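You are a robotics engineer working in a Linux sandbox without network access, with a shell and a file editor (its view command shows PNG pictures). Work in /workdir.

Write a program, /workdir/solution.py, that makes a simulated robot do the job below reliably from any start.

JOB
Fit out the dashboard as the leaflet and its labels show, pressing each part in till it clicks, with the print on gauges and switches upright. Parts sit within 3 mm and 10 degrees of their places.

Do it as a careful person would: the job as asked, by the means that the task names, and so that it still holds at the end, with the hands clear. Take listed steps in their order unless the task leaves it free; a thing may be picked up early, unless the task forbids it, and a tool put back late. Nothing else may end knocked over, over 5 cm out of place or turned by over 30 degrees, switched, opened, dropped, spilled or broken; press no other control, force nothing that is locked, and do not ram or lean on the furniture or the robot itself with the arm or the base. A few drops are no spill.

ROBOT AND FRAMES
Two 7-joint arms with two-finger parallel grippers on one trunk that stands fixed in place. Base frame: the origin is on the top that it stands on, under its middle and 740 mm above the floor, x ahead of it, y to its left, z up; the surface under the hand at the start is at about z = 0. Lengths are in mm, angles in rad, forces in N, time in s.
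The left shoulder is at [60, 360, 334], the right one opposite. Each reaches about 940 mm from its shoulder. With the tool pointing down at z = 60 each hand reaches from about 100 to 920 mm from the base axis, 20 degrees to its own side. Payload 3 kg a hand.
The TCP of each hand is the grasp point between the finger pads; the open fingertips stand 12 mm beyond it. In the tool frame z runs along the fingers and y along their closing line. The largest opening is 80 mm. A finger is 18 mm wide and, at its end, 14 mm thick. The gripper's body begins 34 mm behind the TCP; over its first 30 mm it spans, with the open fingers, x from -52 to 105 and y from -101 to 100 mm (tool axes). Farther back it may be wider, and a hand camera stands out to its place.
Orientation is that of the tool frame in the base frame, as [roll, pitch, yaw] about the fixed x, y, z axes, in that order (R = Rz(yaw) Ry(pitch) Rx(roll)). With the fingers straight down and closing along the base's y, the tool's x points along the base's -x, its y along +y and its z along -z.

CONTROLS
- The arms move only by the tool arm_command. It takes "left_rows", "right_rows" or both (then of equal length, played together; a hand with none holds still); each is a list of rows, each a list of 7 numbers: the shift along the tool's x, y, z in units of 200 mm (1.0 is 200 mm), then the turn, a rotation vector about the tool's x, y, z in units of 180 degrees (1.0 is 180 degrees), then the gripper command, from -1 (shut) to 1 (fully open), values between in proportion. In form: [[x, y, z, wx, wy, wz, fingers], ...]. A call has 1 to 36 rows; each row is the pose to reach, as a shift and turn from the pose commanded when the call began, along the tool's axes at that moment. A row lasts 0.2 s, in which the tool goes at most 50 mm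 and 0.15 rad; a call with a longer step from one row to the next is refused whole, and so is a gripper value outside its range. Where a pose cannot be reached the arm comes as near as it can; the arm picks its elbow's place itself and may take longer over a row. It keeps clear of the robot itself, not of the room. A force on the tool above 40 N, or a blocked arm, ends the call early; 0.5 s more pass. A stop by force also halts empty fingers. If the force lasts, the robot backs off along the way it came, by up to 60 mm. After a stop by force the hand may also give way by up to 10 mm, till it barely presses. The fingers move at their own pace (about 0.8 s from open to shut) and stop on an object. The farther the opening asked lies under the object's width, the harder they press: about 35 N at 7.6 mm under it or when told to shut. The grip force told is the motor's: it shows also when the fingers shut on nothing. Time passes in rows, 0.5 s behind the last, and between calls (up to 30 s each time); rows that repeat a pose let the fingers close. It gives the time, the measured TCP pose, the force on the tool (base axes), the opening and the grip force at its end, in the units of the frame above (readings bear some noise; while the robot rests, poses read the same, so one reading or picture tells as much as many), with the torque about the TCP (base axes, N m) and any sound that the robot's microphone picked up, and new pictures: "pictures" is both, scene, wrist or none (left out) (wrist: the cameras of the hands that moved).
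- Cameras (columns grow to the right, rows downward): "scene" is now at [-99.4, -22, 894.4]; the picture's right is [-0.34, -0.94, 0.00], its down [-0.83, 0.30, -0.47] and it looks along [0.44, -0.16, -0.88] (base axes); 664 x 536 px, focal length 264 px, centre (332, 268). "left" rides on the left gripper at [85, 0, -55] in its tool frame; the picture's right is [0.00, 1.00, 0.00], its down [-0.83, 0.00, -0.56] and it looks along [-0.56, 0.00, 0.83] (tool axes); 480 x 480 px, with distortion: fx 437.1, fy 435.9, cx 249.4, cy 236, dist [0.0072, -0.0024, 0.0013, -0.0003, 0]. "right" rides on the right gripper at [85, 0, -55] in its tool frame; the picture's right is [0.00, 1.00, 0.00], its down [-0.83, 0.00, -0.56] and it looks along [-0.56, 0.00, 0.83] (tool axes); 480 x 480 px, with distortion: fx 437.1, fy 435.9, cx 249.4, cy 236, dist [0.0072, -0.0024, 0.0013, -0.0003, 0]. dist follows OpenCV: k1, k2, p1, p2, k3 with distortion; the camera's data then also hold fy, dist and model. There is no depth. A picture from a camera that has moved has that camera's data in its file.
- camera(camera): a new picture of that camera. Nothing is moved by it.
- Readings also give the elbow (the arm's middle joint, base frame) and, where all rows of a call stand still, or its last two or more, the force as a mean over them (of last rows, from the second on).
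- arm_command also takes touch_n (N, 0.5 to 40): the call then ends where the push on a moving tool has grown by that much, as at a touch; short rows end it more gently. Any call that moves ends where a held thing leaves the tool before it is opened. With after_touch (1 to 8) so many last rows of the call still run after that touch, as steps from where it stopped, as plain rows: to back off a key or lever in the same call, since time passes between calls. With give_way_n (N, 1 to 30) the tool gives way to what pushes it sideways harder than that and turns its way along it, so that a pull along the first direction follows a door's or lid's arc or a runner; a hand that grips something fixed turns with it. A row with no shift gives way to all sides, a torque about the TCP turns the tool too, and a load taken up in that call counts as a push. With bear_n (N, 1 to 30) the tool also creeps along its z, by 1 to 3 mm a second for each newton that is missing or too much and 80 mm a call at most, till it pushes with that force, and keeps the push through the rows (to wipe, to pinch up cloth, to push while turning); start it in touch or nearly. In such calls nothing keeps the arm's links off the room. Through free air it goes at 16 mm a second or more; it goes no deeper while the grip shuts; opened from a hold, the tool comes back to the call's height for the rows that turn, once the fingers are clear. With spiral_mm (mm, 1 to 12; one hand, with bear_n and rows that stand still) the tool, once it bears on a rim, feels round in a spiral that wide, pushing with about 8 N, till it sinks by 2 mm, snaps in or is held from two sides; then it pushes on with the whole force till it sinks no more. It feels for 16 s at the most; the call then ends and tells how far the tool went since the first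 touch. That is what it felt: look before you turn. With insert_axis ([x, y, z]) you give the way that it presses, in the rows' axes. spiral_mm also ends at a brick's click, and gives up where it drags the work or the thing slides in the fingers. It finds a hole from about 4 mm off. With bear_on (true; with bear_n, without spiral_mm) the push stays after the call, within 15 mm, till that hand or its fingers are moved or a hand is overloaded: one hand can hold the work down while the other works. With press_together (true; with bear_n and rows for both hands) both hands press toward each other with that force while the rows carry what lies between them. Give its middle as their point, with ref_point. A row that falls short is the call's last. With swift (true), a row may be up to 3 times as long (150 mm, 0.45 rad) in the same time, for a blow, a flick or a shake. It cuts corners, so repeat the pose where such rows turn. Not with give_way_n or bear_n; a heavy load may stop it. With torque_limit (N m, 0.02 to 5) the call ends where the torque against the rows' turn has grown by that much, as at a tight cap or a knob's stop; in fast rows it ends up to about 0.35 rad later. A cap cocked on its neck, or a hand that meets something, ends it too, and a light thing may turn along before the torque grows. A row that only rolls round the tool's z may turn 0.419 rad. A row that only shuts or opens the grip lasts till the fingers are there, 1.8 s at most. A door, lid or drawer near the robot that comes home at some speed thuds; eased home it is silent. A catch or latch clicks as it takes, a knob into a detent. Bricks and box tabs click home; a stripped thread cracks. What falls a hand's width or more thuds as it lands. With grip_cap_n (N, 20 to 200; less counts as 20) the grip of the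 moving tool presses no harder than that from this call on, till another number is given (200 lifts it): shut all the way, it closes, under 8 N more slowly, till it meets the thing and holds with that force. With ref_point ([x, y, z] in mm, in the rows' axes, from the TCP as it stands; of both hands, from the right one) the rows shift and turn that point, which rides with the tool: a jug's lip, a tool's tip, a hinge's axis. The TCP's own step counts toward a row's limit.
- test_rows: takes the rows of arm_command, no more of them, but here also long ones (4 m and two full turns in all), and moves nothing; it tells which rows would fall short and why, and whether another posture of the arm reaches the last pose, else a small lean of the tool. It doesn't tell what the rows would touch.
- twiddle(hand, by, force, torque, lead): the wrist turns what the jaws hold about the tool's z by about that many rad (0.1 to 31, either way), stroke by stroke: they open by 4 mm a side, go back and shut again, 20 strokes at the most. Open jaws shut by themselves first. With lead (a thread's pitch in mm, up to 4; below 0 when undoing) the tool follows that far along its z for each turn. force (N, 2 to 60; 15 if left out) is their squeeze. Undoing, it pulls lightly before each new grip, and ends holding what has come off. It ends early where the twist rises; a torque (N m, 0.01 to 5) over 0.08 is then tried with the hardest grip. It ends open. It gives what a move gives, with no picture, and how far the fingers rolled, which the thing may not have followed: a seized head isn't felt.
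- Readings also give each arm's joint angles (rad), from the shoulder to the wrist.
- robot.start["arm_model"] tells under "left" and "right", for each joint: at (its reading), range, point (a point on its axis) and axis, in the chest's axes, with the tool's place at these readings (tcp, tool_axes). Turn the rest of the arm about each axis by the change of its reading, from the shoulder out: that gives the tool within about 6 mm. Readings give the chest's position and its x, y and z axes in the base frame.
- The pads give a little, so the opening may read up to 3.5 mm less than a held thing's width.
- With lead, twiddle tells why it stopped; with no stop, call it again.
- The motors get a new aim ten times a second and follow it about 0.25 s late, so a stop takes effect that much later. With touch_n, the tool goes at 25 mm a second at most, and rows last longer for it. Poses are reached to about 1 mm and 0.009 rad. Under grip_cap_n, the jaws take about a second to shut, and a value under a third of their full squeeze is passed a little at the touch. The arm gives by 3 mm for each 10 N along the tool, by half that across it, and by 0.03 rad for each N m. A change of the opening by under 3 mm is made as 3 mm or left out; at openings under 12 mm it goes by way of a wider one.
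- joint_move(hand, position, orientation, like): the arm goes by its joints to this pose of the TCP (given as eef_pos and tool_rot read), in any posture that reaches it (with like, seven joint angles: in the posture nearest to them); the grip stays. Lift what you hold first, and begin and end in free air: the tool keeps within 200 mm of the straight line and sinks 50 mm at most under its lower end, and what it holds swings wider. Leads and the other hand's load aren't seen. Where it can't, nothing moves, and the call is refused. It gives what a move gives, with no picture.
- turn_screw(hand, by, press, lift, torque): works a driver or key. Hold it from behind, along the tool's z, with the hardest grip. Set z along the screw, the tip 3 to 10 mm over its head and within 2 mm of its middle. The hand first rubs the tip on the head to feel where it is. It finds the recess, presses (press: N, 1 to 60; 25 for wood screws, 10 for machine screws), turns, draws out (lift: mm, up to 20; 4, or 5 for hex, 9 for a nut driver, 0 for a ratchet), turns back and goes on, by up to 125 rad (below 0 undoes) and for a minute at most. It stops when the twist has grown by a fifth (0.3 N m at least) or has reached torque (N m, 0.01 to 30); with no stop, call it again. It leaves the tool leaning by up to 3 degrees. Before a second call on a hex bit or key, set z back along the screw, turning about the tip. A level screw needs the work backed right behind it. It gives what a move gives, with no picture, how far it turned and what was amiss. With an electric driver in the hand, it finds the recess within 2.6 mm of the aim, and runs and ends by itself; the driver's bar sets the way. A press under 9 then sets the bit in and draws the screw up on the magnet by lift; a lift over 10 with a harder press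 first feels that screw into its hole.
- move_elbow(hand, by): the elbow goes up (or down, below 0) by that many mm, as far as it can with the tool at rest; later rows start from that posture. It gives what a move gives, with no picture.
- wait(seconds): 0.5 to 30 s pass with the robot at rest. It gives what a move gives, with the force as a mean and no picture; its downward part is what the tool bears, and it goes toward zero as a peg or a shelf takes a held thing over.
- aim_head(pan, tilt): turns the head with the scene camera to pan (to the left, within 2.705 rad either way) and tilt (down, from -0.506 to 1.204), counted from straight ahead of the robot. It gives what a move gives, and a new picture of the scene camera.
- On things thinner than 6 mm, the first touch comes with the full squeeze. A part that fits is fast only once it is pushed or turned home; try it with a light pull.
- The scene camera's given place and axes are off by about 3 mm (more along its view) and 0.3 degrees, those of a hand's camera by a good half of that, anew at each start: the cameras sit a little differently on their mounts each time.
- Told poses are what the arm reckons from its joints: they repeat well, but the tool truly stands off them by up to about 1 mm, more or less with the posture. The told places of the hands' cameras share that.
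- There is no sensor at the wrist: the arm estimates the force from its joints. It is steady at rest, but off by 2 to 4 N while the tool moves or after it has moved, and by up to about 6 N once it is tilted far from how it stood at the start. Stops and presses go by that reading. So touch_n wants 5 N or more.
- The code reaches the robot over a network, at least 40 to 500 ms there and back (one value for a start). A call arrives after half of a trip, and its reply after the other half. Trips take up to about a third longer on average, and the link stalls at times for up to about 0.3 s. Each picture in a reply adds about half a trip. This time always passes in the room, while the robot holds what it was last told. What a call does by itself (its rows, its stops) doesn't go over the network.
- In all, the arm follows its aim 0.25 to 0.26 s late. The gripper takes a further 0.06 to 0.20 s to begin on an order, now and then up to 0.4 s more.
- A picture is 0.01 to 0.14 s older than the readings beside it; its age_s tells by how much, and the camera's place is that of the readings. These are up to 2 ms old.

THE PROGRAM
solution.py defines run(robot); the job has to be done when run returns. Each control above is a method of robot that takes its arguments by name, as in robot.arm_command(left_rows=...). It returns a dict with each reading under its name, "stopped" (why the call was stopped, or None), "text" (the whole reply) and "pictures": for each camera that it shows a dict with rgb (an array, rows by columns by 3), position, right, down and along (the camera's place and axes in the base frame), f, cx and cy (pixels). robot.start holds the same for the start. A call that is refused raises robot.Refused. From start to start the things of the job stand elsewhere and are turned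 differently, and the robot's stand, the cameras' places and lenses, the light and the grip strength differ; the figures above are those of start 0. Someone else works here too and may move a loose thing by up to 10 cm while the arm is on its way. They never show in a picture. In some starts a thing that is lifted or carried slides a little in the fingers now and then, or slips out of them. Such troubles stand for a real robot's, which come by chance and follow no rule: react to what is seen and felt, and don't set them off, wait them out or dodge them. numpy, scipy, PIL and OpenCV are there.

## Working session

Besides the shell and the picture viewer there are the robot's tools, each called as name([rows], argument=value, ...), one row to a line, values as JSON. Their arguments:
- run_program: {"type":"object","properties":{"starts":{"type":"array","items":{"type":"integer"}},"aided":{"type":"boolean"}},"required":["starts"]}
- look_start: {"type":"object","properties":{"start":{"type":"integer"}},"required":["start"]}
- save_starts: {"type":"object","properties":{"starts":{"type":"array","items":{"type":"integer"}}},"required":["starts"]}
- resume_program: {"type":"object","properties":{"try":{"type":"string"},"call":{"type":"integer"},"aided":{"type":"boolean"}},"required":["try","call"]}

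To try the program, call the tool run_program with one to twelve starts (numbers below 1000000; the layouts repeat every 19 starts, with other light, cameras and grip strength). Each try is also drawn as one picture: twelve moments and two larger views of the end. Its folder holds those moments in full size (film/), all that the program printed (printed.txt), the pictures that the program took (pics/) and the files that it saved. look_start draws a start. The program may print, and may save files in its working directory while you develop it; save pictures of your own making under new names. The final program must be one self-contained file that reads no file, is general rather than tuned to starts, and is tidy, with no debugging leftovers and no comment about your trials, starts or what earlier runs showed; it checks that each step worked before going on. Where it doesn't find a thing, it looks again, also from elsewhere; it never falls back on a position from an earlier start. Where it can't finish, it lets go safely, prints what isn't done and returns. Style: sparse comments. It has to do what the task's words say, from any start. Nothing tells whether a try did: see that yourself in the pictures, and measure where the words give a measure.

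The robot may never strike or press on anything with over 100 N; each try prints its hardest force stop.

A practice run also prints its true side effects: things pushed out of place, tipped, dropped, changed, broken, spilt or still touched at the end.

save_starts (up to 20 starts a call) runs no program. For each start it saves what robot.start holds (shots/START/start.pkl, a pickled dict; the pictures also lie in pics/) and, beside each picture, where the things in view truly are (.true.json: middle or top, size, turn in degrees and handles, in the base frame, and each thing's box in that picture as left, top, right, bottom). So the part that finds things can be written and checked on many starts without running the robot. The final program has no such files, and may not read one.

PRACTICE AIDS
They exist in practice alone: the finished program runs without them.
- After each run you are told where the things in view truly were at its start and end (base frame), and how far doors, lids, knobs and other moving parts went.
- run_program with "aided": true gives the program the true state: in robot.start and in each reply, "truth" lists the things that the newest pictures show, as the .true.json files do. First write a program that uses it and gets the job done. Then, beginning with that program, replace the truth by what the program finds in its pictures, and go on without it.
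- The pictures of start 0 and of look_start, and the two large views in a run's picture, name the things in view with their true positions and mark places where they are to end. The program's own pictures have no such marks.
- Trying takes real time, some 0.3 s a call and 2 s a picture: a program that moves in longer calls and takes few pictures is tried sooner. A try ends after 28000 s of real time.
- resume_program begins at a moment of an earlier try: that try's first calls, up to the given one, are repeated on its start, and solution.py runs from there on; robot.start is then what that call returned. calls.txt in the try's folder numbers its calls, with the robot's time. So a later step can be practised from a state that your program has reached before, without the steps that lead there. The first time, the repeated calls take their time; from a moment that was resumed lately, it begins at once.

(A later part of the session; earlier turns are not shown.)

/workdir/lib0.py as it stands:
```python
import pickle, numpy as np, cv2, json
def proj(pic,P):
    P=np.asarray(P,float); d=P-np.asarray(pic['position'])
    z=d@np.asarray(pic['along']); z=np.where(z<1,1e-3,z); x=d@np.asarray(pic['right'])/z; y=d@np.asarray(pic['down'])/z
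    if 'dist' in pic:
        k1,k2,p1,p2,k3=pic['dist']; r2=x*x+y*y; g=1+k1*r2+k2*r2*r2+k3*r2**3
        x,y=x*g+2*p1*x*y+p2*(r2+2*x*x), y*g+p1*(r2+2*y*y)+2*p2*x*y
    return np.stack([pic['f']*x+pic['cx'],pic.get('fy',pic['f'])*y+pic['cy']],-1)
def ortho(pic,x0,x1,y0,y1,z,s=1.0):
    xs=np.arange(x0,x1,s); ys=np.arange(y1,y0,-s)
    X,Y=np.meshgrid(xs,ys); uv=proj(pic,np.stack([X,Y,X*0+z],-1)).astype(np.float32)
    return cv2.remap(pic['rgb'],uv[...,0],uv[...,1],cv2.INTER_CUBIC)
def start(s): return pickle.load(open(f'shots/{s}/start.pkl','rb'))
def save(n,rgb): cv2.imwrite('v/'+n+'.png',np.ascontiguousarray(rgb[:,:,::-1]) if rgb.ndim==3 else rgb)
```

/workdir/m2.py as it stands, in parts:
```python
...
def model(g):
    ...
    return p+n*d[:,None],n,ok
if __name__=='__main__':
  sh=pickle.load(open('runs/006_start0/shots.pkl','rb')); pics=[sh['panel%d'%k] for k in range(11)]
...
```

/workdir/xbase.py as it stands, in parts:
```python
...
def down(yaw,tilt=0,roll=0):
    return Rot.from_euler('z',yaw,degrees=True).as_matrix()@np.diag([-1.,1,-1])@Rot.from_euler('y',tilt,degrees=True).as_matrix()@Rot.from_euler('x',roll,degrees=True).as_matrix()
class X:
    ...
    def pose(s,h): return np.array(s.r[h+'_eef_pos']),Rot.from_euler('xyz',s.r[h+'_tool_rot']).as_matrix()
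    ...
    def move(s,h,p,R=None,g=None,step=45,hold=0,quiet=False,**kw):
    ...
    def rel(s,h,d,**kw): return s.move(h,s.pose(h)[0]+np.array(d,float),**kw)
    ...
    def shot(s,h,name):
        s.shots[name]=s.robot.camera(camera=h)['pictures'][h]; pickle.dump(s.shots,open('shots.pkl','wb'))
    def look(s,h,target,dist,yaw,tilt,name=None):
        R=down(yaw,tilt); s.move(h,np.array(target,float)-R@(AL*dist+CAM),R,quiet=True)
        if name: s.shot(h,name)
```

run_program(starts=[0], aided=true)

```text
start 0: the program ran to its end; ended at 49 s after 31 calls; force stops 0; side effects: none; picture: runs/008_start0/film.png
truly, at the start (base frame, mm): fuel gauge middle [213.0, 57.0, 20.0], turned -62.0 degrees; volt gauge middle [365.0, -52.0, 20.0], turned -32.0 degrees; trim gauge middle [263.0, -12.0, 20.0], turned -48.0 degrees; rocker switch middle [310.0, -129.0, 18.0], turned -73.0 degrees; blade fuse middle [506.0, -614.0, 19.0], turned -12.0 degrees; rocker switch middle [245.0, -168.0, 18.0], turned -16.0 degrees; blade fuse middle [612.0, -636.0, 19.0], turned -12.0 degrees; rocker switch middle [236.0, -99.0, 18.0], turned -39.0 degrees; blade fuse middle [436.0, -599.0, 19.0], turned -12.0 degrees; rocker switch middle [155.0, -176.0, 18.0], turned -22.0 degrees; blade fuse middle [577.0, -629.0, 19.0], turned -12.0 degrees; rocker switch middle [166.0, -28.0, 18.0], turned -20.0 degrees; blade fuse middle [471.0, -607.0, 19.0], turned -12.0 degrees; rocker switch middle [71.0, -131.0, 18.0], turned -20.0 degrees; blade fuse middle [541.0, -621.0, 19.0], turned -12.0 degrees; fuse cover middle [638.0, -516.0, 13.0], turned -40.0 degrees
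truly, at the end (base frame, mm): fuel gauge middle [213.0, 57.0, 20.0], turned -62.0 degrees; volt gauge middle [365.0, -52.0, 20.0], turned -32.0 degrees; trim gauge middle [263.0, -12.0, 20.0], turned -48.0 degrees; rocker switch middle [310.0, -129.0, 18.0], turned -73.0 degrees; rocker switch middle [245.0, -168.0, 18.0], turned -16.0 degrees; rocker switch middle [236.0, -99.0, 18.0], turned -39.0 degrees; rocker switch middle [155.0, -176.0, 18.0], turned -22.0 degrees; rocker switch middle [166.0, -28.0, 18.0], turned -20.0 degrees; rocker switch middle [71.0, -131.0, 18.0], turned -20.0 degrees; fuse cover middle [638.0, -516.0, 13.0], turned -40.0 degrees; power outlet middle [683.0, -383.0, 22.0], turned -47.0 degrees; stop button middle [846.0, -392.0, 22.0], turned -58.0 degrees; fuse stand middle [524.0, -618.0, 8.0], turned -12.0 degrees; panel leaflet middle [678.0, -106.0, 133.0], turned -49.0 degrees; bedding compound tin middle [233.0, 431.0, 60.0], turned -33.0 degrees
0, 29.0]}, {'name': 'rocker switch', 'centre': [71.0, -131.0, 18.0], 'size': [25.0, 47.0, 36.0], 'yaw': -20.0, 'tilt': 0, 'foot_top_z': [0.0, 37.0]}, {'name': 'blade fuse', 'centre': [541.0, -621.0, 19.0], 'size': [19.0, 5.0, 19.0], 'yaw': -12.0, 'tilt': 0, 'foot_top_z': [10.0, 29.0]}, {'name': 'fuse cover', 'centre': [638.0, -516.0, 13.0], 'size': [231.0, 25.0, 26.0], 'yaw': -40.0, 'tilt': 0, 'foot_top_z': [0.0, 26.0]}]} "right hand would fall short: row 3 (row 3: the arm would meet the robot's body; short by 28.0 mm and 0.0 rad; no clear posture reaches the last pose from here)"
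right [[900, -360, 36]]  'right hand would fall short: row 1 (row 1: the arm is stretched; short by 40.0 mm and 0.0 rad; no clear posture reaches the last pose from here)'
11.6 r jm [99.6, -760.2, 399.6] [3.142, -0.002, 1.574] F [1.1, 0.1, -1.0] o 80.0 0.0 
[-1.269, -0.497, -0.175, 2.386, -0.086, 1.25, 0.173]
left [[203, -348, 200], [203, -348, 36]]  "left hand would fall short: row 1, 2 (row 1: the arm would meet the robot's body; short by 202.0 mm and 1.676 rad; no clear posture reaches the last pose from here; it does with the tool turned by [0.0, 0.262, 0.0] rad about the base axes)"
left [[203, -348, 200], [203, -348, 36]]  'left hand would fall short: row 1, 2 (row 1: the arm would meet the other arm; short by 162.0 mm and 0.663 rad; no clear posture reaches the last pose from here)'
left [[203, -348, 200], [203, -348, 36]]  'left hand would fall short: row 1, 2 (row 1: the arm would meet the other arm; short by 166.0 mm and 0.681 rad; no clear posture reaches the last pose from here)'
left [[102, -247, 200], [102, -247, 36]]  'left hand would fall short: row 1, 2 (row 1: the arm would meet the other arm; short by 51.0 mm and 0.279 rad; no clear posture reaches the last pose from here)'
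refused it found no way there; nothing moved
21.6 r grip [431.5, -561.7, 250.0] [-3.14, 0.002, -2.363] F [-1.5, 0.9, 1.2] o 0.0 26.8 
27.8 r (-130, 25) [375.5, -191.5, 57.4] [3.141, -0.003, -2.355] F [-2.5, -3.6, 6.0] o 0.0 26.4 
34.1 r (0, 25) [467.1, -282.8, 57.4] [-3.141, -0.002, -2.355] F [-3.5, -1.6, 6.4] o 0.0 27.4 
41.9 r (130, 25) [559.1, -375.8, 56.9] [-3.14, 0.0, -2.361] F [-4.0, 1.2, 9.1] o 0.0 27.1 
47.6 r (130, -80) [484.1, -449.4, 57.3] [3.141, -0.002, -2.351] F [-3.2, 1.0, 9.7] o 0.0 27.2 
{'stopped': None, 'time_s': 48.6, 'chest position': [-0.1, -0.0, 334.1], 'chest axes': [[1.0, 0.0, 0.0], [0.0, 1.0, 0.0], [0.0, 0.0, 1.0]], 'head pan, tilt': [-0.349, 1.08], 'pictures': {}}
```

```bash
cd /workdir; head -2 runs/008_start0/printed.txt | sed 's/"\?truth.*}\]}//' | cut -c1-330; python3 - <<'E'
import json,numpy as np
L=[]
for s in range(19):
    if s==12: continue
    for a in json.load(open(f'shots/{s}/pics/000_scene.true.json'))['things']:
        x,y=a['centre'][:2]
        if a['name']=='rocker switch' and np.hypot(x-60,y+360)<215 or ('gauge' in a['name'] and np.hypot(x,y)<135): L.append((s,a['name'][:2],x,y,a['yaw']))
print(len(L))
open('e.py','w').write('L=%r\n'%L+'''
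def run(robot):
    x=X(robot); h='right'
    def test(h,way):
        p0,R0=x.pose(h); rows=[[*(R0.T@(np.array(p,float)-p0)/200),*(Rot.from_matrix(R0.T@R).as_rotvec()/np.pi),0] for p,R in way]
        return robot.test_rows(**{h+'_rows':rows})['text']
    x.move('left',[300,560,400],down(0),quiet=True)
    x.move(h,[380,-300,200],down(45),quiet=True)
    out={}
    for s,n,px,py,yaw in L:
        for dy in (0,90,180):
            for tilt in (0,-25,25):
                R=down(yaw+dy,tilt); p=np.array([px,py,36.])
                out[s,n,px,py,yaw+dy,tilt]=test(h,[(p+[0,0,100],R),(p,R)])
    pickle.dump(out,open('out.pkl','wb'))
''')
E
cat xbase.py e.py > solution.py
```

```text
right [[400, -360, 36]] {'stopped': None, 'every row is in reach': '', ' 'every row is in reach'
right [[400, -360, 36], [300, -360, 36], [200, -360, 36]] {'stopped': None, 'right hand would fall short': "row 3 (row 3: the arm would meet the robot's body; short by 28.0 mm and 0.0 rad; no clear posture reaches the last pose from here)", ' "right hand would fall short: row 3 (row 3: the arm would meet the robot's body; short 
36
```

run_program(starts=[0], aided=true)

```text
start 0: the program ran to its end; ended at 97 s after 326 calls; force stops 1, the hardest at 40 N; side effects: none; picture: runs/009_start0/film.png
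truly, at the start (base frame, mm): fuel gauge middle [213.0, 57.0, 20.0], turned -62.0 degrees; volt gauge middle [365.0, -52.0, 20.0], turned -32.0 degrees; trim gauge middle [263.0, -12.0, 20.0], turned -48.0 degrees; rocker switch middle [310.0, -129.0, 18.0], turned -73.0 degrees; blade fuse middle [506.0, -614.0, 19.0], turned -12.0 degrees; rocker switch middle [245.0, -168.0, 18.0], turned -16.0 degrees; blade fuse middle [612.0, -636.0, 19.0], turned -12.0 degrees; rocker switch middle [236.0, -99.0, 18.0], turned -39.0 degrees; blade fuse middle [436.0, -599.0, 19.0], turned -12.0 degrees; rocker switch middle [155.0, -176.0, 18.0], turned -22.0 degrees; blade fuse middle [577.0, -629.0, 19.0], turned -12.0 degrees; rocker switch middle [166.0, -28.0, 18.0], turned -20.0 degrees; blade fuse middle [471.0, -607.0, 19.0], turned -12.0 degrees; rocker switch middle [71.0, -131.0, 18.0], turned -20.0 degrees; blade fuse middle [541.0, -621.0, 19.0], turned -12.0 degrees; fuse cover middle [638.0, -516.0, 13.0], turned -40.0 degrees
truly, at the end (base frame, mm): fuel gauge middle [213.0, 57.0, 20.0], turned -62.0 degrees; volt gauge middle [365.0, -52.0, 20.0], turned -32.0 degrees; trim gauge middle [263.0, -12.0, 20.0], turned -48.0 degrees; rocker switch middle [310.0, -129.0, 18.0], turned -73.0 degrees; rocker switch middle [245.0, -168.0, 18.0], turned -16.0 degrees; rocker switch middle [236.0, -99.0, 18.0], turned -39.0 degrees; rocker switch middle [155.0, -176.0, 18.0], turned -22.0 degrees; rocker switch middle [166.0, -28.0, 18.0], turned -20.0 degrees; rocker switch middle [71.0, -131.0, 18.0], turned -20.0 degrees; stop button middle [846.0, -392.0, 22.0], turned -58.0 degrees; panel leaflet middle [678.0, -106.0, 133.0], turned -49.0 degrees;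 bedding compound tin middle [233.0, 431.0, 60.0], turned -33.0 degrees; fuse stand middle [524.0, -618.0, 8.0], turned -12.0 degrees
2.9 l [300 560 400] [399.8, 316.8, 387.1] [-3.135, 0.005, 3.138] F [1.2, 0.2, 0.7] o 80.0 0.0 stopped in row 12 (left hand): the force on the tool passed its limit at 40 N (the readings are from after the stop)
```

```bash
cd /workdir; python3 - <<'E'
import pickle,numpy as np,collections
o=pickle.load(open('runs/009_start0/out.pkl','rb'))
g=collections.OrderedDict()
for k,t in o.items():
    c='Y' if 'every row' in t else '.' if 'no clear posture' in t else 'p'
    g.setdefault(k[:4],[]).append((c,k[4]))
for k,v in g.items(): print(k,'r=%d az=%d yaw0=%d'%(np.hypot(k[2]-60,k[3]+360),np.degrees(np.arctan2(k[3]+360,k[2]-60)),v[0][1]),' '.join(''.join(a[0] for a in v[i:i+3]) for i in (0,3,6)))
print([t for t in o.values() if 'every' not in t and 'no clear' not in t][:2])
E
```

```text
(0, 'ro', 155.0, -176.0) r=207 az=62 yaw0=-22 ppp ..Y ppp
(1, 'ro', 226.0, -229.0) r=211 az=38 yaw0=-80 pp. ppY p.Y
(1, 'ro', 73.0, -165.0) r=195 az=86 yaw0=-54 pp. p.Y p.p
(2, 'fu', 127.0, -1.0) r=365 az=79 yaw0=-11 ..Y ..Y YYY
(2, 'ro', 205.0, -353.0) r=145 az=2 yaw0=-6 ... ... .p.
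(2, 'ro', 156.0, -239.0) r=154 az=51 yaw0=-52 ... ... ...
(3, 'ro', 203.0, -348.0) r=143 az=4 yaw0=-10 ... ... .p.
(3, 'ro', 152.0, -225.0) r=163 az=55 yaw0=-39 ... ... ...
(4, 'ro', 213.0, -355.0) r=153 az=1 yaw0=-84 ... ... ...
(6, 'fu', 129.0, 16.0) r=382 az=79 yaw0=-76 ..Y ..Y .p.
(6, 'ro', 190.0, -255.0) r=167 az=38 yaw0=-26 ... ... ...
(6, 'ro', 109.0, -225.0) r=143 az=70 yaw0=-27 ... ... ...
(7, 'ro', 175.0, -263.0) r=150 az=40 yaw0=-56 ... ... ...
(8, 'ro', 116.0, -227.0) r=144 az=67 yaw0=-34 ... ... ...
(9, 'fu', 115.0, 10.0) r=374 az=81 yaw0=-37 Y.Y p.Y YYp
(9, 'ro', 196.0, -204.0) r=206 az=48 yaw0=-79 pp. p.Y p.Y
(9, 'ro', 102.0, -247.0) r=120 az=69 yaw0=-68 ... ... ...
(10, 'fu', 109.0, 1.0) r=364 az=82 yaw0=-31 p.Y p.Y YYY
(10, 'ro', 217.0, -242.0) r=196 az=36 yaw0=-15 p.Y p.Y pY.
(10, 'ro', 113.0, -175.0) r=192 az=74 yaw0=-25 ... ..Y ...
(11, 'ro', 229.0, -324.0) r=172 az=12 yaw0=-75 ... ..p ...
(13, 'ro', 179.0, -213.0) r=189 az=51 yaw0=-65 .p. ..Y ..p
(13, 'ro', 126.0, -256.0) r=123 az=57 yaw0=-59 ... ... ...
(14, 'ro', 199.0, -281.0) r=159 az=29 yaw0=-15 ..p ..p .p.
(14, 'ro', 74.0, -179.0) r=181 az=85 yaw0=-7 ... ..p ...
(15, 'ro', 193.0, -291.0) r=149 az=27 yaw0=-22 ..p ... .p.
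(15, 'ro', 197.0, -204.0) r=207 az=48 yaw0=-65 pp. p.Y p.p
(15, 'ro', 111.0, -223.0) r=146 az=69 yaw0=-56 ... ... ...
(16, 'fu', 120.0, 24.0) r=388 az=81 yaw0=-81 ... ..Y ...
(16, 'ro', 224.0, -284.0) r=180 az=24 yaw0=-73 ... ..Y ...
(16, 'ro', 102.0, -221.0) r=145 az=73 yaw0=-81 .p. ... ...
(16, 'ro', 69.0, -147.0) r=213 az=87 yaw0=-13 ppp p.p ppp
(17, 'fu', 109.0, -19.0) r=344 az=81 yaw0=-63 p.Y ppY pp.
(17, 'ro', 59.0, -163.0) r=197 az=90 yaw0=-25 pp. p.p p.p
(18, 'ro', 201.0, -321.0) r=146 az=15 yaw0=-38 ... ... ...
(18, 'ro', 200.0, -231.0) r=190 az=42 yaw0=-34 ... ..Y ...
['right hand would fall short: row 1, 2 (row 1: joint 2, 4 at its end (1 is at the shoulder); short by 154.0 mm and 0.681 rad; another posture of the arm reaches the last pose)', "right hand would fall short: row 1, 2 (row 1: the arm would meet the robot's body; short by 199.0 mm and 0.925 rad; another posture of the arm reaches the last pose)"]
```

save_starts(starts=[19,20,21,22,23,24,25,26,27,28,29,30,31,32,33,34,35,36,37])

```text
shots/19: start.pkl, pics/000_scene.true.json, pics/000_right.true.json, pics/000_left.true.json
shots/20: start.pkl, pics/000_scene.true.json, pics/000_right.true.json, pics/000_left.true.json
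shots/21: start.pkl, pics/000_scene.true.json, pics/000_right.true.json, pics/000_left.true.json
shots/22: start.pkl, pics/000_scene.true.json, pics/000_right.true.json, pics/000_left.true.json
shots/23: start.pkl, pics/000_scene.true.json, pics/000_right.true.json, pics/000_left.true.json
shots/24: start.pkl, pics/000_scene.true.json, pics/000_right.true.json, pics/000_left.true.json
shots/25: start.pkl, pics/000_scene.true.json, pics/000_right.true.json, pics/000_left.true.json
shots/26: start.pkl, pics/000_scene.true.json, pics/000_right.true.json, pics/000_left.true.json
shots/27: start.pkl, pics/000_scene.true.json, pics/000_right.true.json, pics/000_left.true.json
shots/28: start.pkl, pics/000_scene.true.json, pics/000_right.true.json, pics/000_left.true.json
shots/29: start.pkl, pics/000_scene.true.json, pics/000_right.true.json, pics/000_left.true.json
shots/30: start.pkl, pics/000_scene.true.json, pics/000_right.true.json, pics/000_left.true.json
shots/31: start.pkl, pics/000_scene.true.json, pics/000_right.true.json, pics/000_left.true.json
shots/32: start.pkl, pics/000_scene.true.json, pics/000_right.true.json, pics/000_left.true.json
shots/33: start.pkl, pics/000_scene.true.json, pics/000_right.true.json, pics/000_left.true.json
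shots/34: start.pkl, pics/000_scene.true.json, pics/000_right.true.json, pics/000_left.true.json
shots/35: start.pkl, pics/000_scene.true.json, pics/000_right.true.json, pics/000_left.true.json
shots/36: start.pkl, pics/000_scene.true.json, pics/000_right.true.json, pics/000_left.true.json
shots/37: start.pkl, pics/000_scene.true.json, pics/000_right.true.json, pics/000_left.true.json
```

```bash
cd /workdir; cat > t1.py <<'E'
from lib0 import *
def feat(rgb):
    l=np.log(rgb.astype(np.float32)+12); return np.stack([l.mean(-1),l[...,0]-l[...,1],l[...,2]-l[...,1]],-1)
def tmpl(a,s):
    g=np.arange(-210,211,s); X,Y=np.meshgrid(g,-g); u=X*np.cos(a)+Y*np.sin(a); v=-X*np.sin(a)+Y*np.cos(a)
    T=np.zeros(X.shape,np.float32); T[(abs(u)<165)&(abs(v)<123)]=1; T[(abs(u)<150)&(abs(v)<108)]=-0.1
    for k in range(3): T[np.hypot(u+100-73*k,v-66)<26]=-1
    for k in range(6): T[(abs(u+120-39*k)<11)&(abs(v+8)<18.6)]=-1
    T[(abs(u+22.5)<112)&(abs(v+78)<9)]=-0.7
    m=(abs(u)<165)&(abs(v)<123); T[m]-=T[m].mean(); return T,m.astype(np.float32)
def find(pic):
    s=4; L=feat(ortho(pic,-100,1100,-900,900,46,s))[...,0].copy(); best=(-1,)
    for a in np.radians(np.arange(-180,180,3)):
        T,m=tmpl(a,s); n=m.sum(); c=cv2.matchTemplate(L,T,cv2.TM_CCORR); m1=cv2.matchTemplate(L,m,cv2.TM_CCORR); m2=cv2.matchTemplate(L*L,m,cv2.TM_CCORR)
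        r=c/np.sqrt(np.maximum(m2-m1*m1/n,0.01*n)*(T*T).sum()); i,j=np.unravel_index(r.argmax(),r.shape)
        if r[i,j]>best[0]: best=(r[i,j],-100+j*s+210,900-i*s-210,a)
    return best
if __name__=='__main__':
  ims=[];PP={}
  for s in range(19):
    pic=start(s)['pictures']['scene']; sc,x,y,a=find(pic); print(s,round(sc,2),x,y,round(np.degrees(a)),end=' | '); PP[s]=(x,y,a)
    u,v=np.meshgrid(np.arange(-800,700,4.),np.arange(700,-450,-4.)); uv=proj(pic,np.stack([x+u*np.cos(a)-v*np.sin(a),y+u*np.sin(a)+v*np.cos(a),0*u],-1)).astype(np.float32)
    im=cv2.remap(pic['rgb'],uv[...,0],uv[...,1],1)
    for vv in (200,450): cv2.line(im,(0,(700-vv)//4),(400,(700-vv)//4),(255,255,0))
    cv2.putText(im,str(s),(5,25),0,0.8,(255,0,0),2); ims.append(im)
  pickle.dump(PP,open('pp.pkl','wb'))
  ims.append(ims[0]*0); save('a',np.vstack([np.hstack(ims[i*4:i*4+4]) for i in range(5)]))
E
python3 t1.py
```

```text
0 0.64 454 -306 -45 | 1 0.65 454 -302 -45 | 2 0.62 442 -306 -45 | 3 0.58 454 -298 -45 | 4 0.62 454 -298 -45 | 5 0.63 458 -306 -45 | 6 0.64 446 -302 -45 | 7 0.64 458 -298 -45 | 8 0.64 458 -298 -45 | 9 0.63 450 -302 -45 | 10 0.61 446 -294 -45 | 11 0.66 458 -298 -45 | 12 0.6 410 258 -135 | 13 0.62 458 -298 -45 | 14 0.59 442 -298 -45 | 15 0.64 446 -302 -45 | 16 0.62 450 -302 -45 | 17 0.64 450 -294 -45 | 18 0.63 458 -302 -45 | 
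```

View /workdir/v/a.png

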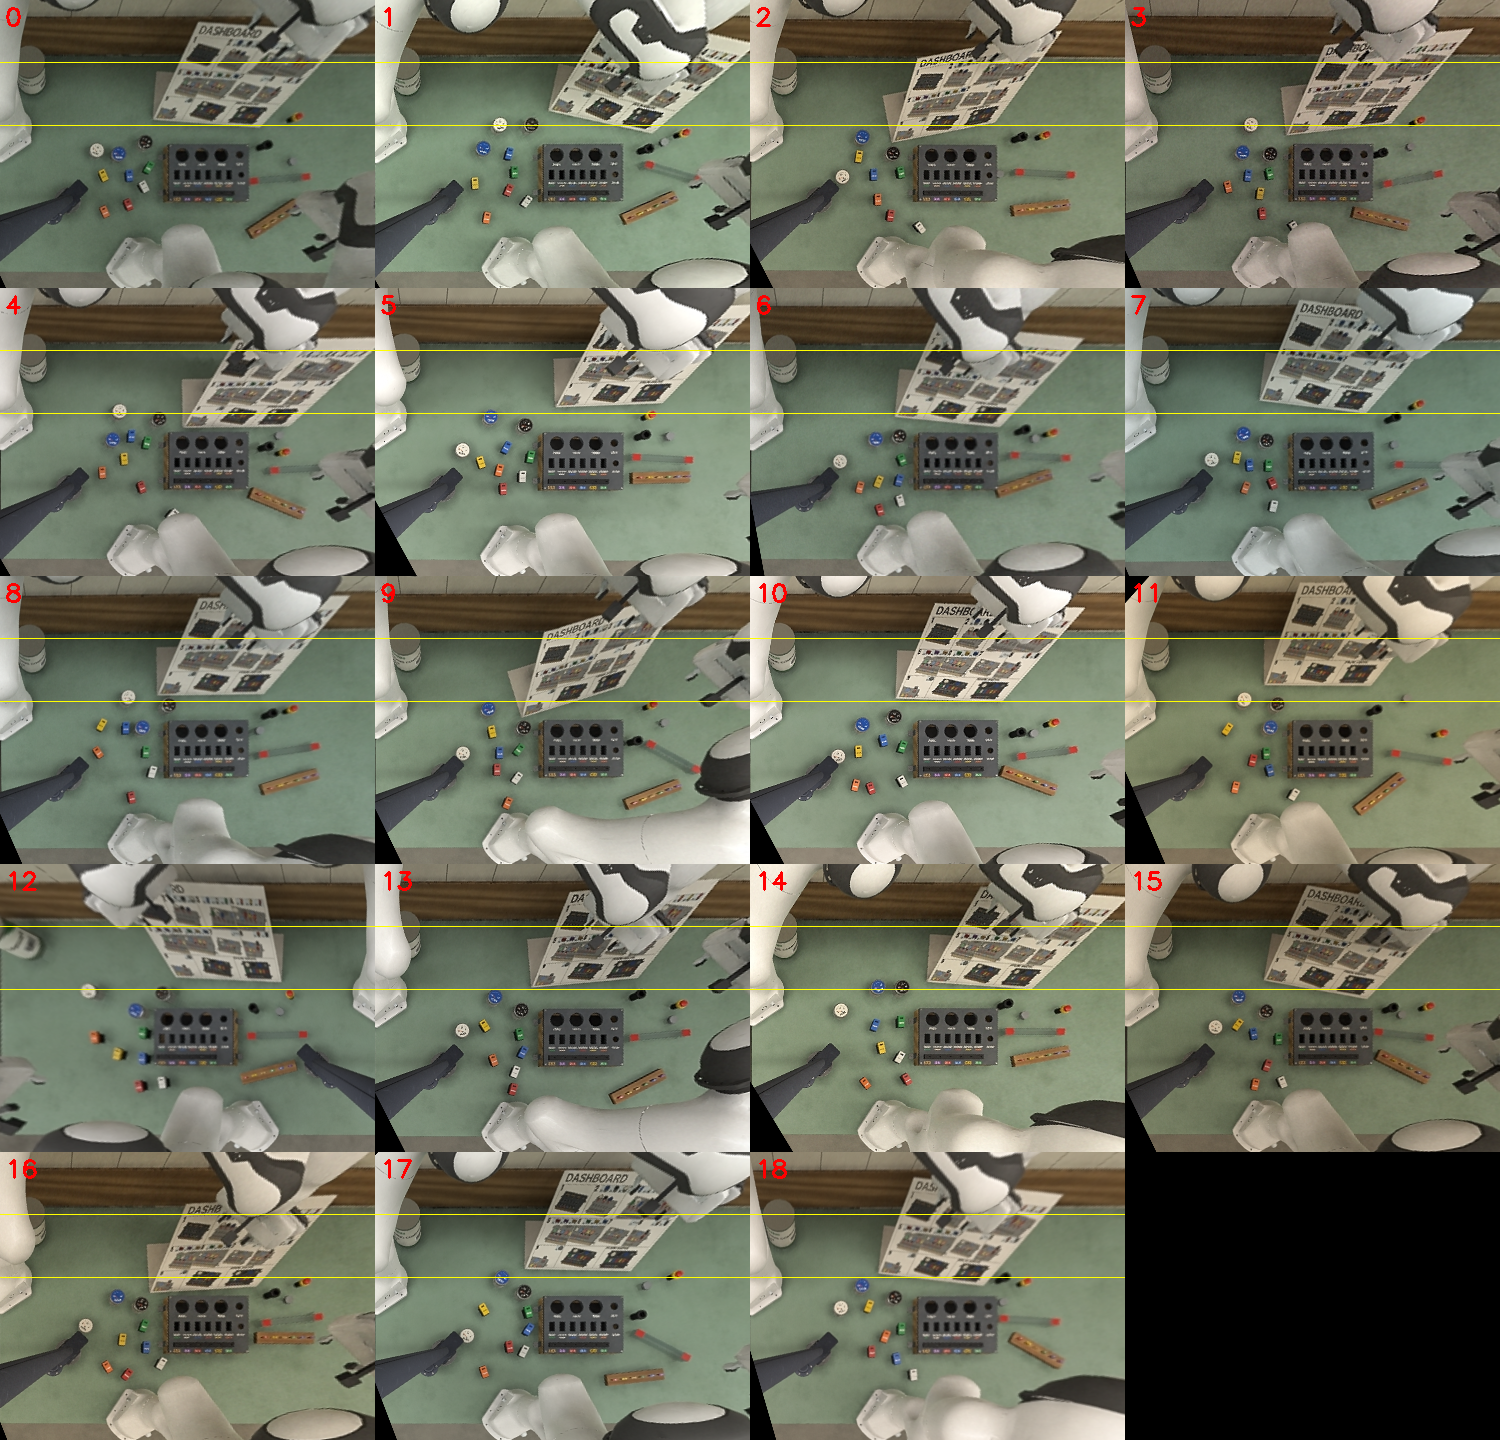

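```bash
cd /workdir; mkdir -p src; cat > src/p1_kin.py <<'E'
"""Fits out the dashboard: gauges, switches, fuses, fuse cover, outlet, stop button and cap.

Lengths are in mm, angles in rad. A pose is a 4 x 4 matrix in the base frame. The frame of a part
has its origin in the middle of its foot, z up and y toward the top of its print.
"""
import itertools
from dataclasses import dataclass

import cv2
import numpy as np
from scipy.optimize import least_squares, linear_sum_assignment
from scipy.spatial.transform import Rotation

HANDS = ("left", "right")
OTHER = {"left": "right", "right": "left"}
UP = np.array([0.0, 0.0, 1.0])
inv = np.linalg.inv
norm = np.linalg.norm


class Trouble(Exception):
    """A step did not work."""


# ---------------------------------------------------------------- poses

def pose(position=(0, 0, 0), turn=(0, 0, 0)):
    T = np.eye(4)
    T[:3, :3] = Rotation.from_rotvec(turn).as_matrix()
    T[:3, 3] = position
    return T


def flat(x, y, z=0.0, yaw=0.0):
    return pose((x, y, z), (0, 0, yaw))


def raised(T, height):
    return flat(0, 0, height) @ T


def carry(T, points):
    return np.asarray(points, float) @ T[:3, :3].T + T[:3, 3]


def yaw_of(T):
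    return np.arctan2(T[1, 0], T[0, 0])


def turn_of(T):
    return Rotation.from_matrix(T[:3, :3]).as_rotvec()


def wrap(angle):
    return (angle + np.pi) % (2 * np.pi) - np.pi


def tool_down(position, heading, lean=0.0):
    """Tool pose whose camera looks toward heading; a lean above 0 steepens its view."""
    return flat(*position, heading) @ pose(turn=(0, np.pi + lean, 0))


# ---------------------------------------------------------------- arm model

def spin(axis, angles):
    K = np.cross(np.eye(3), axis)
    angles = np.asarray(angles)[..., None, None]
    return np.eye(3) + np.sin(angles) * K + (1 - np.cos(angles)) * (K @ K)


def angle_about(axis, a, b):
    return np.arctan2(np.cross(a, b) @ axis, np.sum(a * b, -1) - (a @ axis) * (b @ axis))


def two_turns(first, second, a, b, sign):
    """Angles about two square axes with spin(first) @ spin(second) @ a = b; nan where none."""
    s, t = b @ first, a @ second
    rest = np.sum(b * b, -1) - s * s - t * t
    out = sign * np.sqrt(np.where(rest >= 0, rest, np.nan))
    mid = s[:, None] * first + t[:, None] * second + out[:, None] * np.cross(first, second)
    return angle_about(first, mid, b), angle_about(second, a, mid)


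def turned(R, v):
    return (R @ v[..., None])[..., 0]


HAND_BALLS = ([(0, y, -66, 34) for y in (-68, -34, 0, 34, 68)]
              + [(85, 0, -62, 28), (55, 0, -85, 24), (-25, 0, -62, 28), (0, 0, -125, 46),
                 (0, 0, -170, 46), (0, 0, -225, 48), (0, -42, -12, 22), (0, 42, -12, 22)])


class Arm:
    """Kinematics of one arm, and its shape as balls."""

    def __init__(self, model, chest):
        self.at = np.array(model["at"])
        self.low, self.high = np.array(model["range"]).T
        self.axis = np.array(model["axis"])
        self.axis /= norm(self.axis, axis=1, keepdims=True)
        self.point = np.array(model["point"]) + chest
        self.tool = pose(np.array(model["tcp"]) + chest,
                         Rotation.from_matrix(np.array(model["tool_axes"]).T).as_rotvec())
        a, p = self.axis, self.point
        self.shoulder, elbow, wrist = p[1], p[3], p[4]
        back = a[4] * np.sign(a[4] @ (elbow - wrist))
        balls = [(0, (*p[0][:2], z), r) for z, r in ((20, 80), (80, 72), (140, 60), (200, 60))]
        balls += [(0, p[0] * (1, 1, 0) + (-80, 0, 50), 75)]
        balls += [(1, p[1] + s * a[1], 62) for s in (-65, 0, 65)]
        balls += [(1, p[1] - 70 * UP - 35 * a[1], 60)]
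        balls += [(2, p[1] + s * (p[2] - p[1]), 62) for s in (0.3, 0.5, 0.7, 0.9)]
        balls += [(3, elbow + s * a[3], 60) for s in (-55, 0, 55)]
        balls += [(4, wrist + s * back, 60) for s in (340, 280, 225)]
        balls += [(5, wrist + s * back + 78 * a[5], r) for s, r in ((190, 38), (140, 34), (90, 34))]
        balls += [(5, wrist + 75 * a[5], 52), (6, wrist, 52)]
        balls += [(7, carry(self.tool, b[:3]), b[3]) for b in HAND_BALLS]
        self.link, self.centre, self.radius = (np.array(c) for c in zip(*balls))

    def links(self, Q):
        R, t = [np.tile(np.eye(3), (len(Q), 1, 1))], [np.zeros((len(Q), 3))]
        for j in range(7):
            S = spin(self.axis[j], Q[:, j] - self.at[j])
            t.append(t[-1] + turned(R[-1], self.point[j] - S @ self.point[j]))
            R.append(R[-1] @ S)
        return np.stack(R, 1), np.stack(t, 1)

    def shape(self, Q):
        """Ball centres and tool poses of these postures."""
        R, t = self.links(np.atleast_2d(Q))
        T = np.tile(np.eye(4), (len(R), 1, 1))
        T[:, :3, :3], T[:, :3, 3] = R[:, 7], t[:, 7]
        return turned(R[:, self.link], self.centre) + t[:, self.link], T @ self.tool

    def balls(self, q):
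        return np.column_stack([self.shape(q)[0][0], self.radius])

    def postures(self, T):
        """The postures that reach a tool pose, swept over the last joint."""
        a, p, shoulder = self.axis, self.point, self.shoulder
        last = np.tile(np.arange(self.low[6], self.high[6], 0.03) - self.at[6], 4)
        wrist_side, shoulder_side = np.repeat([[1, 1, -1, -1], [1, -1, 1, -1]], len(last) // 4, 1)
        G = T @ inv(self.tool)
        undo = spin(a[6], -last)
        R6 = G[:3, :3] @ undo
        reach = shoulder - carry(G, p[6] + undo @ (p[4] - p[6]))
        upper, fore = (v - (v @ a[3]) * a[3] for v in (shoulder - p[3], p[4] - p[3]))
        cos = (upper @ upper + fore @ fore - np.sum(reach ** 2, 1)) / (2 * norm(upper) * norm(fore))
        now = angle_about(a[3], fore, upper) % (2 * np.pi)
        elbow = now - (2 * np.pi - np.arccos(np.where(abs(cos) <= 1, cos, np.nan)))
        seen = spin(a[3], -elbow) @ (shoulder - p[3]) + p[3] - p[4]
        fifth, sixth = two_turns(a[4], a[5], turned(R6.swapaxes(1, 2), reach), seen, wrist_side)
        R3 = R6 @ spin(a[5], -sixth) @ spin(a[4], -fifth) @ spin(a[3], -elbow)
        first, second = two_turns(a[0], a[1], np.tile(a[2], (len(last), 1)), R3 @ a[2], shoulder_side)
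        rest = spin(a[1], -second) @ spin(a[0], -first) @ R3
        third = angle_about(a[2], a[3], rest @ a[3])
        Q = np.column_stack([first, second, third, elbow, fifth, sixth, last]) + self.at
        Q = self.low + (Q - self.low) % (2 * np.pi)
        return Q[(Q <= self.high).all(1)]

    def slack(self, Q):
        return np.minimum(Q - self.low, self.high - Q).min(-1)
E
cat > t2.py <<'E'
exec(open('src/p1_kin.py').read())
import lib0,pickle,time
d=lib0.start(0)
arms={h:Arm(d['arm_model'][h],np.array(d['chest position'])) for h in HANDS}
for h in HANDS:
    A=arms[h]; T=tool_down((450,-300 if h=='right' else 100,80),0.8,0.2); t=time.time(); Q=A.postures(T); print(len(Q),time.time()-t)
    if len(Q): print(abs(A.shape(Q)[1]-T).max(),Q[np.abs(Q[:,[2,4]]).sum(1).argmin()].round(2))
ims=[]
for s in (0,12):
    d=lib0.start(s); pic=d['pictures']['scene']; im=pic['rgb'].copy()
    for h in HANDS:
        A=Arm(d['arm_model'][h],np.array(d['chest position']))
        for b in A.balls(np.array(d[h+'_joint angles'])):
            c=lib0.proj(pic,b[:3]); z=(b[:3]-pic['position'])@pic['along']; cv2.circle(im,tuple(c.astype(int)),int(b[3]*pic['f']/z),(255,0,0),1)
    for z in range(0,500,100): cv2.circle(im,tuple(lib0.proj(pic,[0,0,z]).astype(int)),2,(0,255,0),-1)
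    ims.append(im)
lib0.save('a',np.hstack(ims))
E
python3 t2.py
```

```text
0 0.0019483566284179688
0 0.0017230510711669922
```

View /workdir/v/a.png

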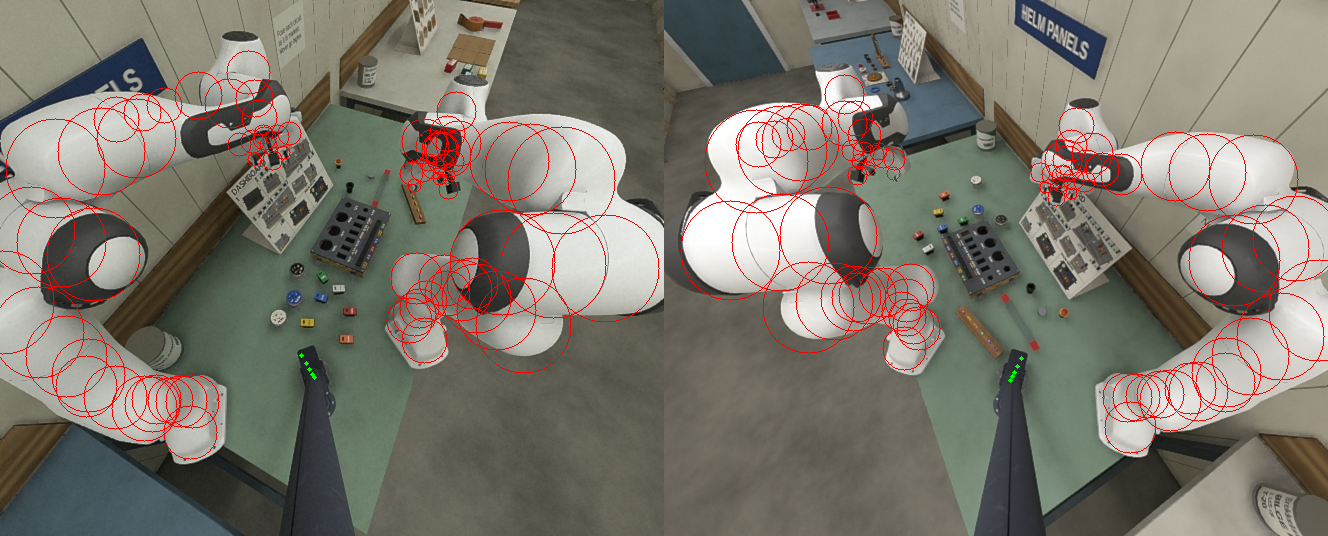

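```bash
cd /workdir; python3 - <<'E'
s=open('src/p1_kin.py').read()
s=s.replace("""        now = angle_about(a[3], fore, upper) % (2 * np.pi)
        elbow = now - (2 * np.pi - np.arccos(np.where(abs(cos) <= 1, cos, np.nan)))
""","""        elbow = angle_about(a[3], fore, upper) - np.arccos(np.where(abs(cos) <= 1, cos, np.nan))
""")
s=s.replace("        balls = [(0, (*p[0]","        side = np.sign(a[0][2])\n        balls = [(0, (*p[0]")
s=s.replace("35 * a[1], 60","35 * side * a[1], 60").replace("78 * a[5]","78 * side * a[5]").replace("75 * a[5]","75 * side * a[5]")
s=s.replace("(0, 0, -170, 46), (0, 0, -225, 48),","(0, 0, -170, 46), (0, 0, -215, 48), (0, 0, -258, 44),\n                ")
open('src/p1_kin.py','w').write(s)
E
python3 t2.py
cat > e.py <<'E'
def run(robot):
    x=X(robot); h='right'
    x.rel('left',[0,0,120],quiet=True); x.move('left',[330,170,480],down(0),quiet=True)
    x.move(h,[430,-400,320],down(45),quiet=True)
    x.look(h,[452,-301,46],400,45,20,'panel')
    R=down(135,-50); x.move(h,[330,-200,300],R); x.shot(h,'pole')
E
cat xbase.py e.py > solution.py
```

```text
93 0.002132892608642578
0.02211569844985206 [0.51 0.29 0.06 2.45 0.4  0.48 1.  ]
116 0.0018987655639648438
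0.05144663647985226 [ 0.14  0.17  0.03  2.62 -0.25  0.52 -0.41]
```

run_program(starts=[4,7,30], aided=true)

```text
start 4: the program ran to its end; ended at 11 s after 7 calls; force stops 0; side effects: none; picture: runs/011_start4/film.png
truly, at the start (base frame, mm): fuel gauge middle [345.0, 71.0, 20.0], turned -41.0 degrees; volt gauge middle [431.0, -57.0, 20.0], turned -13.0 degrees; trim gauge middle [250.0, 13.0, 20.0], turned -49.0 degrees; rocker switch middle [338.0, -88.0, 18.0], turned -55.0 degrees; blade fuse middle [535.0, -604.0, 19.0], turned -68.0 degrees; rocker switch middle [213.0, -355.0, 18.0], turned -84.0 degrees; blade fuse middle [576.0, -704.0, 19.0], turned -68.0 degrees; rocker switch middle [314.0, -27.0, 18.0], turned -46.0 degrees; blade fuse middle [507.0, -538.0, 19.0], turned -68.0 degrees; rocker switch middle [203.0, -196.0, 18.0], turned -26.0 degrees; blade fuse middle [562.0, -671.0, 19.0], turned -68.0 degrees; rocker switch middle [232.0, -71.0, 18.0], turned -39.0 degrees; blade fuse middle [521.0, -571.0, 19.0], turned -68.0 degrees; rocker switch middle [135.0, -48.0, 18.0], turned -39.0 degrees; blade fuse middle [549.0, -638.0, 19.0], turned -68.0 degrees; fuse cover middle [690.0, -581.0, 13.0], turned -42.0 degrees
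truly, at the end (base frame, mm): fuel gauge middle [345.0, 71.0, 20.0], turned -41.0 degrees; volt gauge middle [431.0, -57.0, 20.0], turned -13.0 degrees; trim gauge middle [250.0, 13.0, 20.0], turned -49.0 degrees; rocker switch middle [338.0, -88.0, 18.0], turned -55.0 degrees; rocker switch middle [213.0, -355.0, 18.0], turned -84.0 degrees; rocker switch middle [314.0, -27.0, 18.0], turned -46.0 degrees; rocker switch middle [203.0, -196.0, 18.0], turned -26.0 degrees; rocker switch middle [232.0, -71.0, 18.0], turned -39.0 degrees; rocker switch middle [135.0, -48.0, 18.0], turned -39.0 degrees; fuse cover middle [690.0, -581.0, 13.0], turned -42.0 degrees; panel leaflet middle [711.0, -226.0, 133.0], turned -44.0 degrees
10.8 r [ 330 -200  300] [330.3, -199.9, 300.8] [-3.133, 0.876, -0.782] F [-2.7, 0.3, -1.7] o 80.0 0.1

start 7: the program ran to its end; ended at 13 s after 7 calls; force stops 0; side effects: none; picture: runs/011_start7/film.png
truly, at the start (base frame, mm): fuel gauge middle [133.0, 31.0, 20.0], turned -26.0 degrees; volt gauge middle [331.0, -68.0, 20.0], turned -49.0 degrees; trim gauge middle [287.0, 12.0, 20.0], turned -25.0 degrees; rocker switch middle [273.0, -140.0, 18.0], turned -45.0 degrees; blade fuse middle [542.0, -575.0, 19.0], turned -24.0 degrees; rocker switch middle [175.0, -263.0, 18.0], turned -56.0 degrees; blade fuse middle [641.0, -618.0, 19.0], turned -24.0 degrees; rocker switch middle [223.0, -87.0, 18.0], turned -40.0 degrees; blade fuse middle [476.0, -546.0, 19.0], turned -24.0 degrees; rocker switch middle [235.0, -200.0, 18.0], turned -21.0 degrees; blade fuse middle [608.0, -604.0, 19.0], turned -24.0 degrees; rocker switch middle [209.0, -32.0, 18.0], turned -55.0 degrees; blade fuse middle [509.0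, -561.0, 19.0], turned -24.0 degrees; rocker switch middle [150.0, -137.0, 18.0], turned -64.0 degrees; blade fuse middle [575.0, -589.0, 19.0], turned -24.0 degrees; fuse cover middle [696.0, -567.0, 13.0], turned -47.0 degrees
truly, at the end (base frame, mm): fuel gauge middle [133.0, 31.0, 20.0], turned -26.0 degrees; volt gauge middle [331.0, -68.0, 20.0], turned -49.0 degrees; trim gauge middle [287.0, 12.0, 20.0], turned -25.0 degrees; rocker switch middle [273.0, -140.0, 18.0], turned -45.0 degrees; rocker switch middle [175.0, -263.0, 18.0], turned -56.0 degrees; rocker switch middle [223.0, -87.0, 18.0], turned -40.0 degrees; rocker switch middle [235.0, -200.0, 18.0], turned -21.0 degrees; rocker switch middle [209.0, -32.0, 18.0], turned -55.0 degrees; rocker switch middle [150.0, -137.0, 18.0], turned -64.0 degrees; fuse cover middle [696.0, -567.0, 13.0], turned -47.0 degrees; panel leaflet middle [644.0, -45.0, 133.0], turned -53.0 degrees
12.1 r [ 330 -200  300] [329.6, -200.3, 300.4] [-3.136, 0.876, -0.779] F [-1.3, 1.7, -1.6] o 80.0 0.1

start 30: the program ran to its end; ended at 12 s after 7 calls; force stops 0; side effects: none; picture: runs/011_start30/film.png
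truly, at the start (base frame, mm): fuel gauge middle [349.0, 67.0, 20.0], turned -81.0 degrees; volt gauge middle [426.0, -34.0, 20.0], turned -19.0 degrees; trim gauge middle [344.0, -78.0, 20.0], turned -55.0 degrees; rocker switch middle [267.0, -137.0, 18.0], turned -41.0 degrees; blade fuse middle [457.0, -564.0, 19.0], turned -7.0 degrees; rocker switch middle [229.0, -324.0, 18.0], turned -75.0 degrees; blade fuse middle [564.0, -577.0, 19.0], turned -7.0 degrees; rocker switch middle [230.0, -193.0, 18.0], turned -29.0 degrees; blade fuse middle [386.0, -555.0, 19.0], turned -7.0 degrees; rocker switch middle [210.0, -119.0, 18.0], turned -57.0 degrees; blade fuse middle [529.0, -573.0, 19.0], turned -7.0 degrees; rocker switch middle [227.0, 34.0, 18.0], turned -79.0 degrees; blade fuse middle [421.0, -560.0, 19.0], turned -7.0 degrees; rocker switch middle [90.0, -145.0, 18.0], turned -58.0 degrees; blade fuse middle [493.0, -568.0, 19.0], turned -7.0 degrees; fuse cover middle [678.0, -572.0, 13.0], turned -54.0 degrees
truly, at the end (base frame, mm): fuel gauge middle [349.0, 67.0, 20.0], turned -81.0 degrees; volt gauge middle [426.0, -34.0, 20.0], turned -19.0 degrees; trim gauge middle [344.0, -78.0, 20.0], turned -55.0 degrees; rocker switch middle [267.0, -137.0, 18.0], turned -41.0 degrees; rocker switch middle [229.0, -324.0, 18.0], turned -75.0 degrees; rocker switch middle [230.0, -193.0, 18.0], turned -29.0 degrees; rocker switch middle [210.0, -119.0, 18.0], turned -57.0 degrees; rocker switch middle [227.0, 34.0, 18.0], turned -79.0 degrees; rocker switch middle [90.0, -145.0, 18.0], turned -58.0 degrees; fuse cover middle [678.0, -572.0, 13.0], turned -54.0 degrees; panel leaflet middle [677.0, -27.0, 133.0], turned -46.0 degrees
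11.4 r [ 330 -200  300] [329.4, -200.4, 300.5] [3.135, 0.876, -0.787] F [0.2, -0.6, 1.1] o 80.0 0.1
```

```bash
cd /workdir; python3 -c "
from lib0 import *
S=[pickle.load(open(f'runs/011_start{s}/shots.pkl','rb')) for s in (4,7,30)]
p=S[0]['pole']; im=p['rgb'].copy()
for z in range(0,600,100):
  for x in (-100,0,100): cv2.circle(im,tuple(proj(p,[x,0,z]).astype(int)),3,(255,0,0) if x==0 else (255,255,0),-1)
save('a',np.hstack([im]+[s['panel']['rgb'][:,70:430] for s in S])[::-1,::-1])
"
```

```text
(no output)
```

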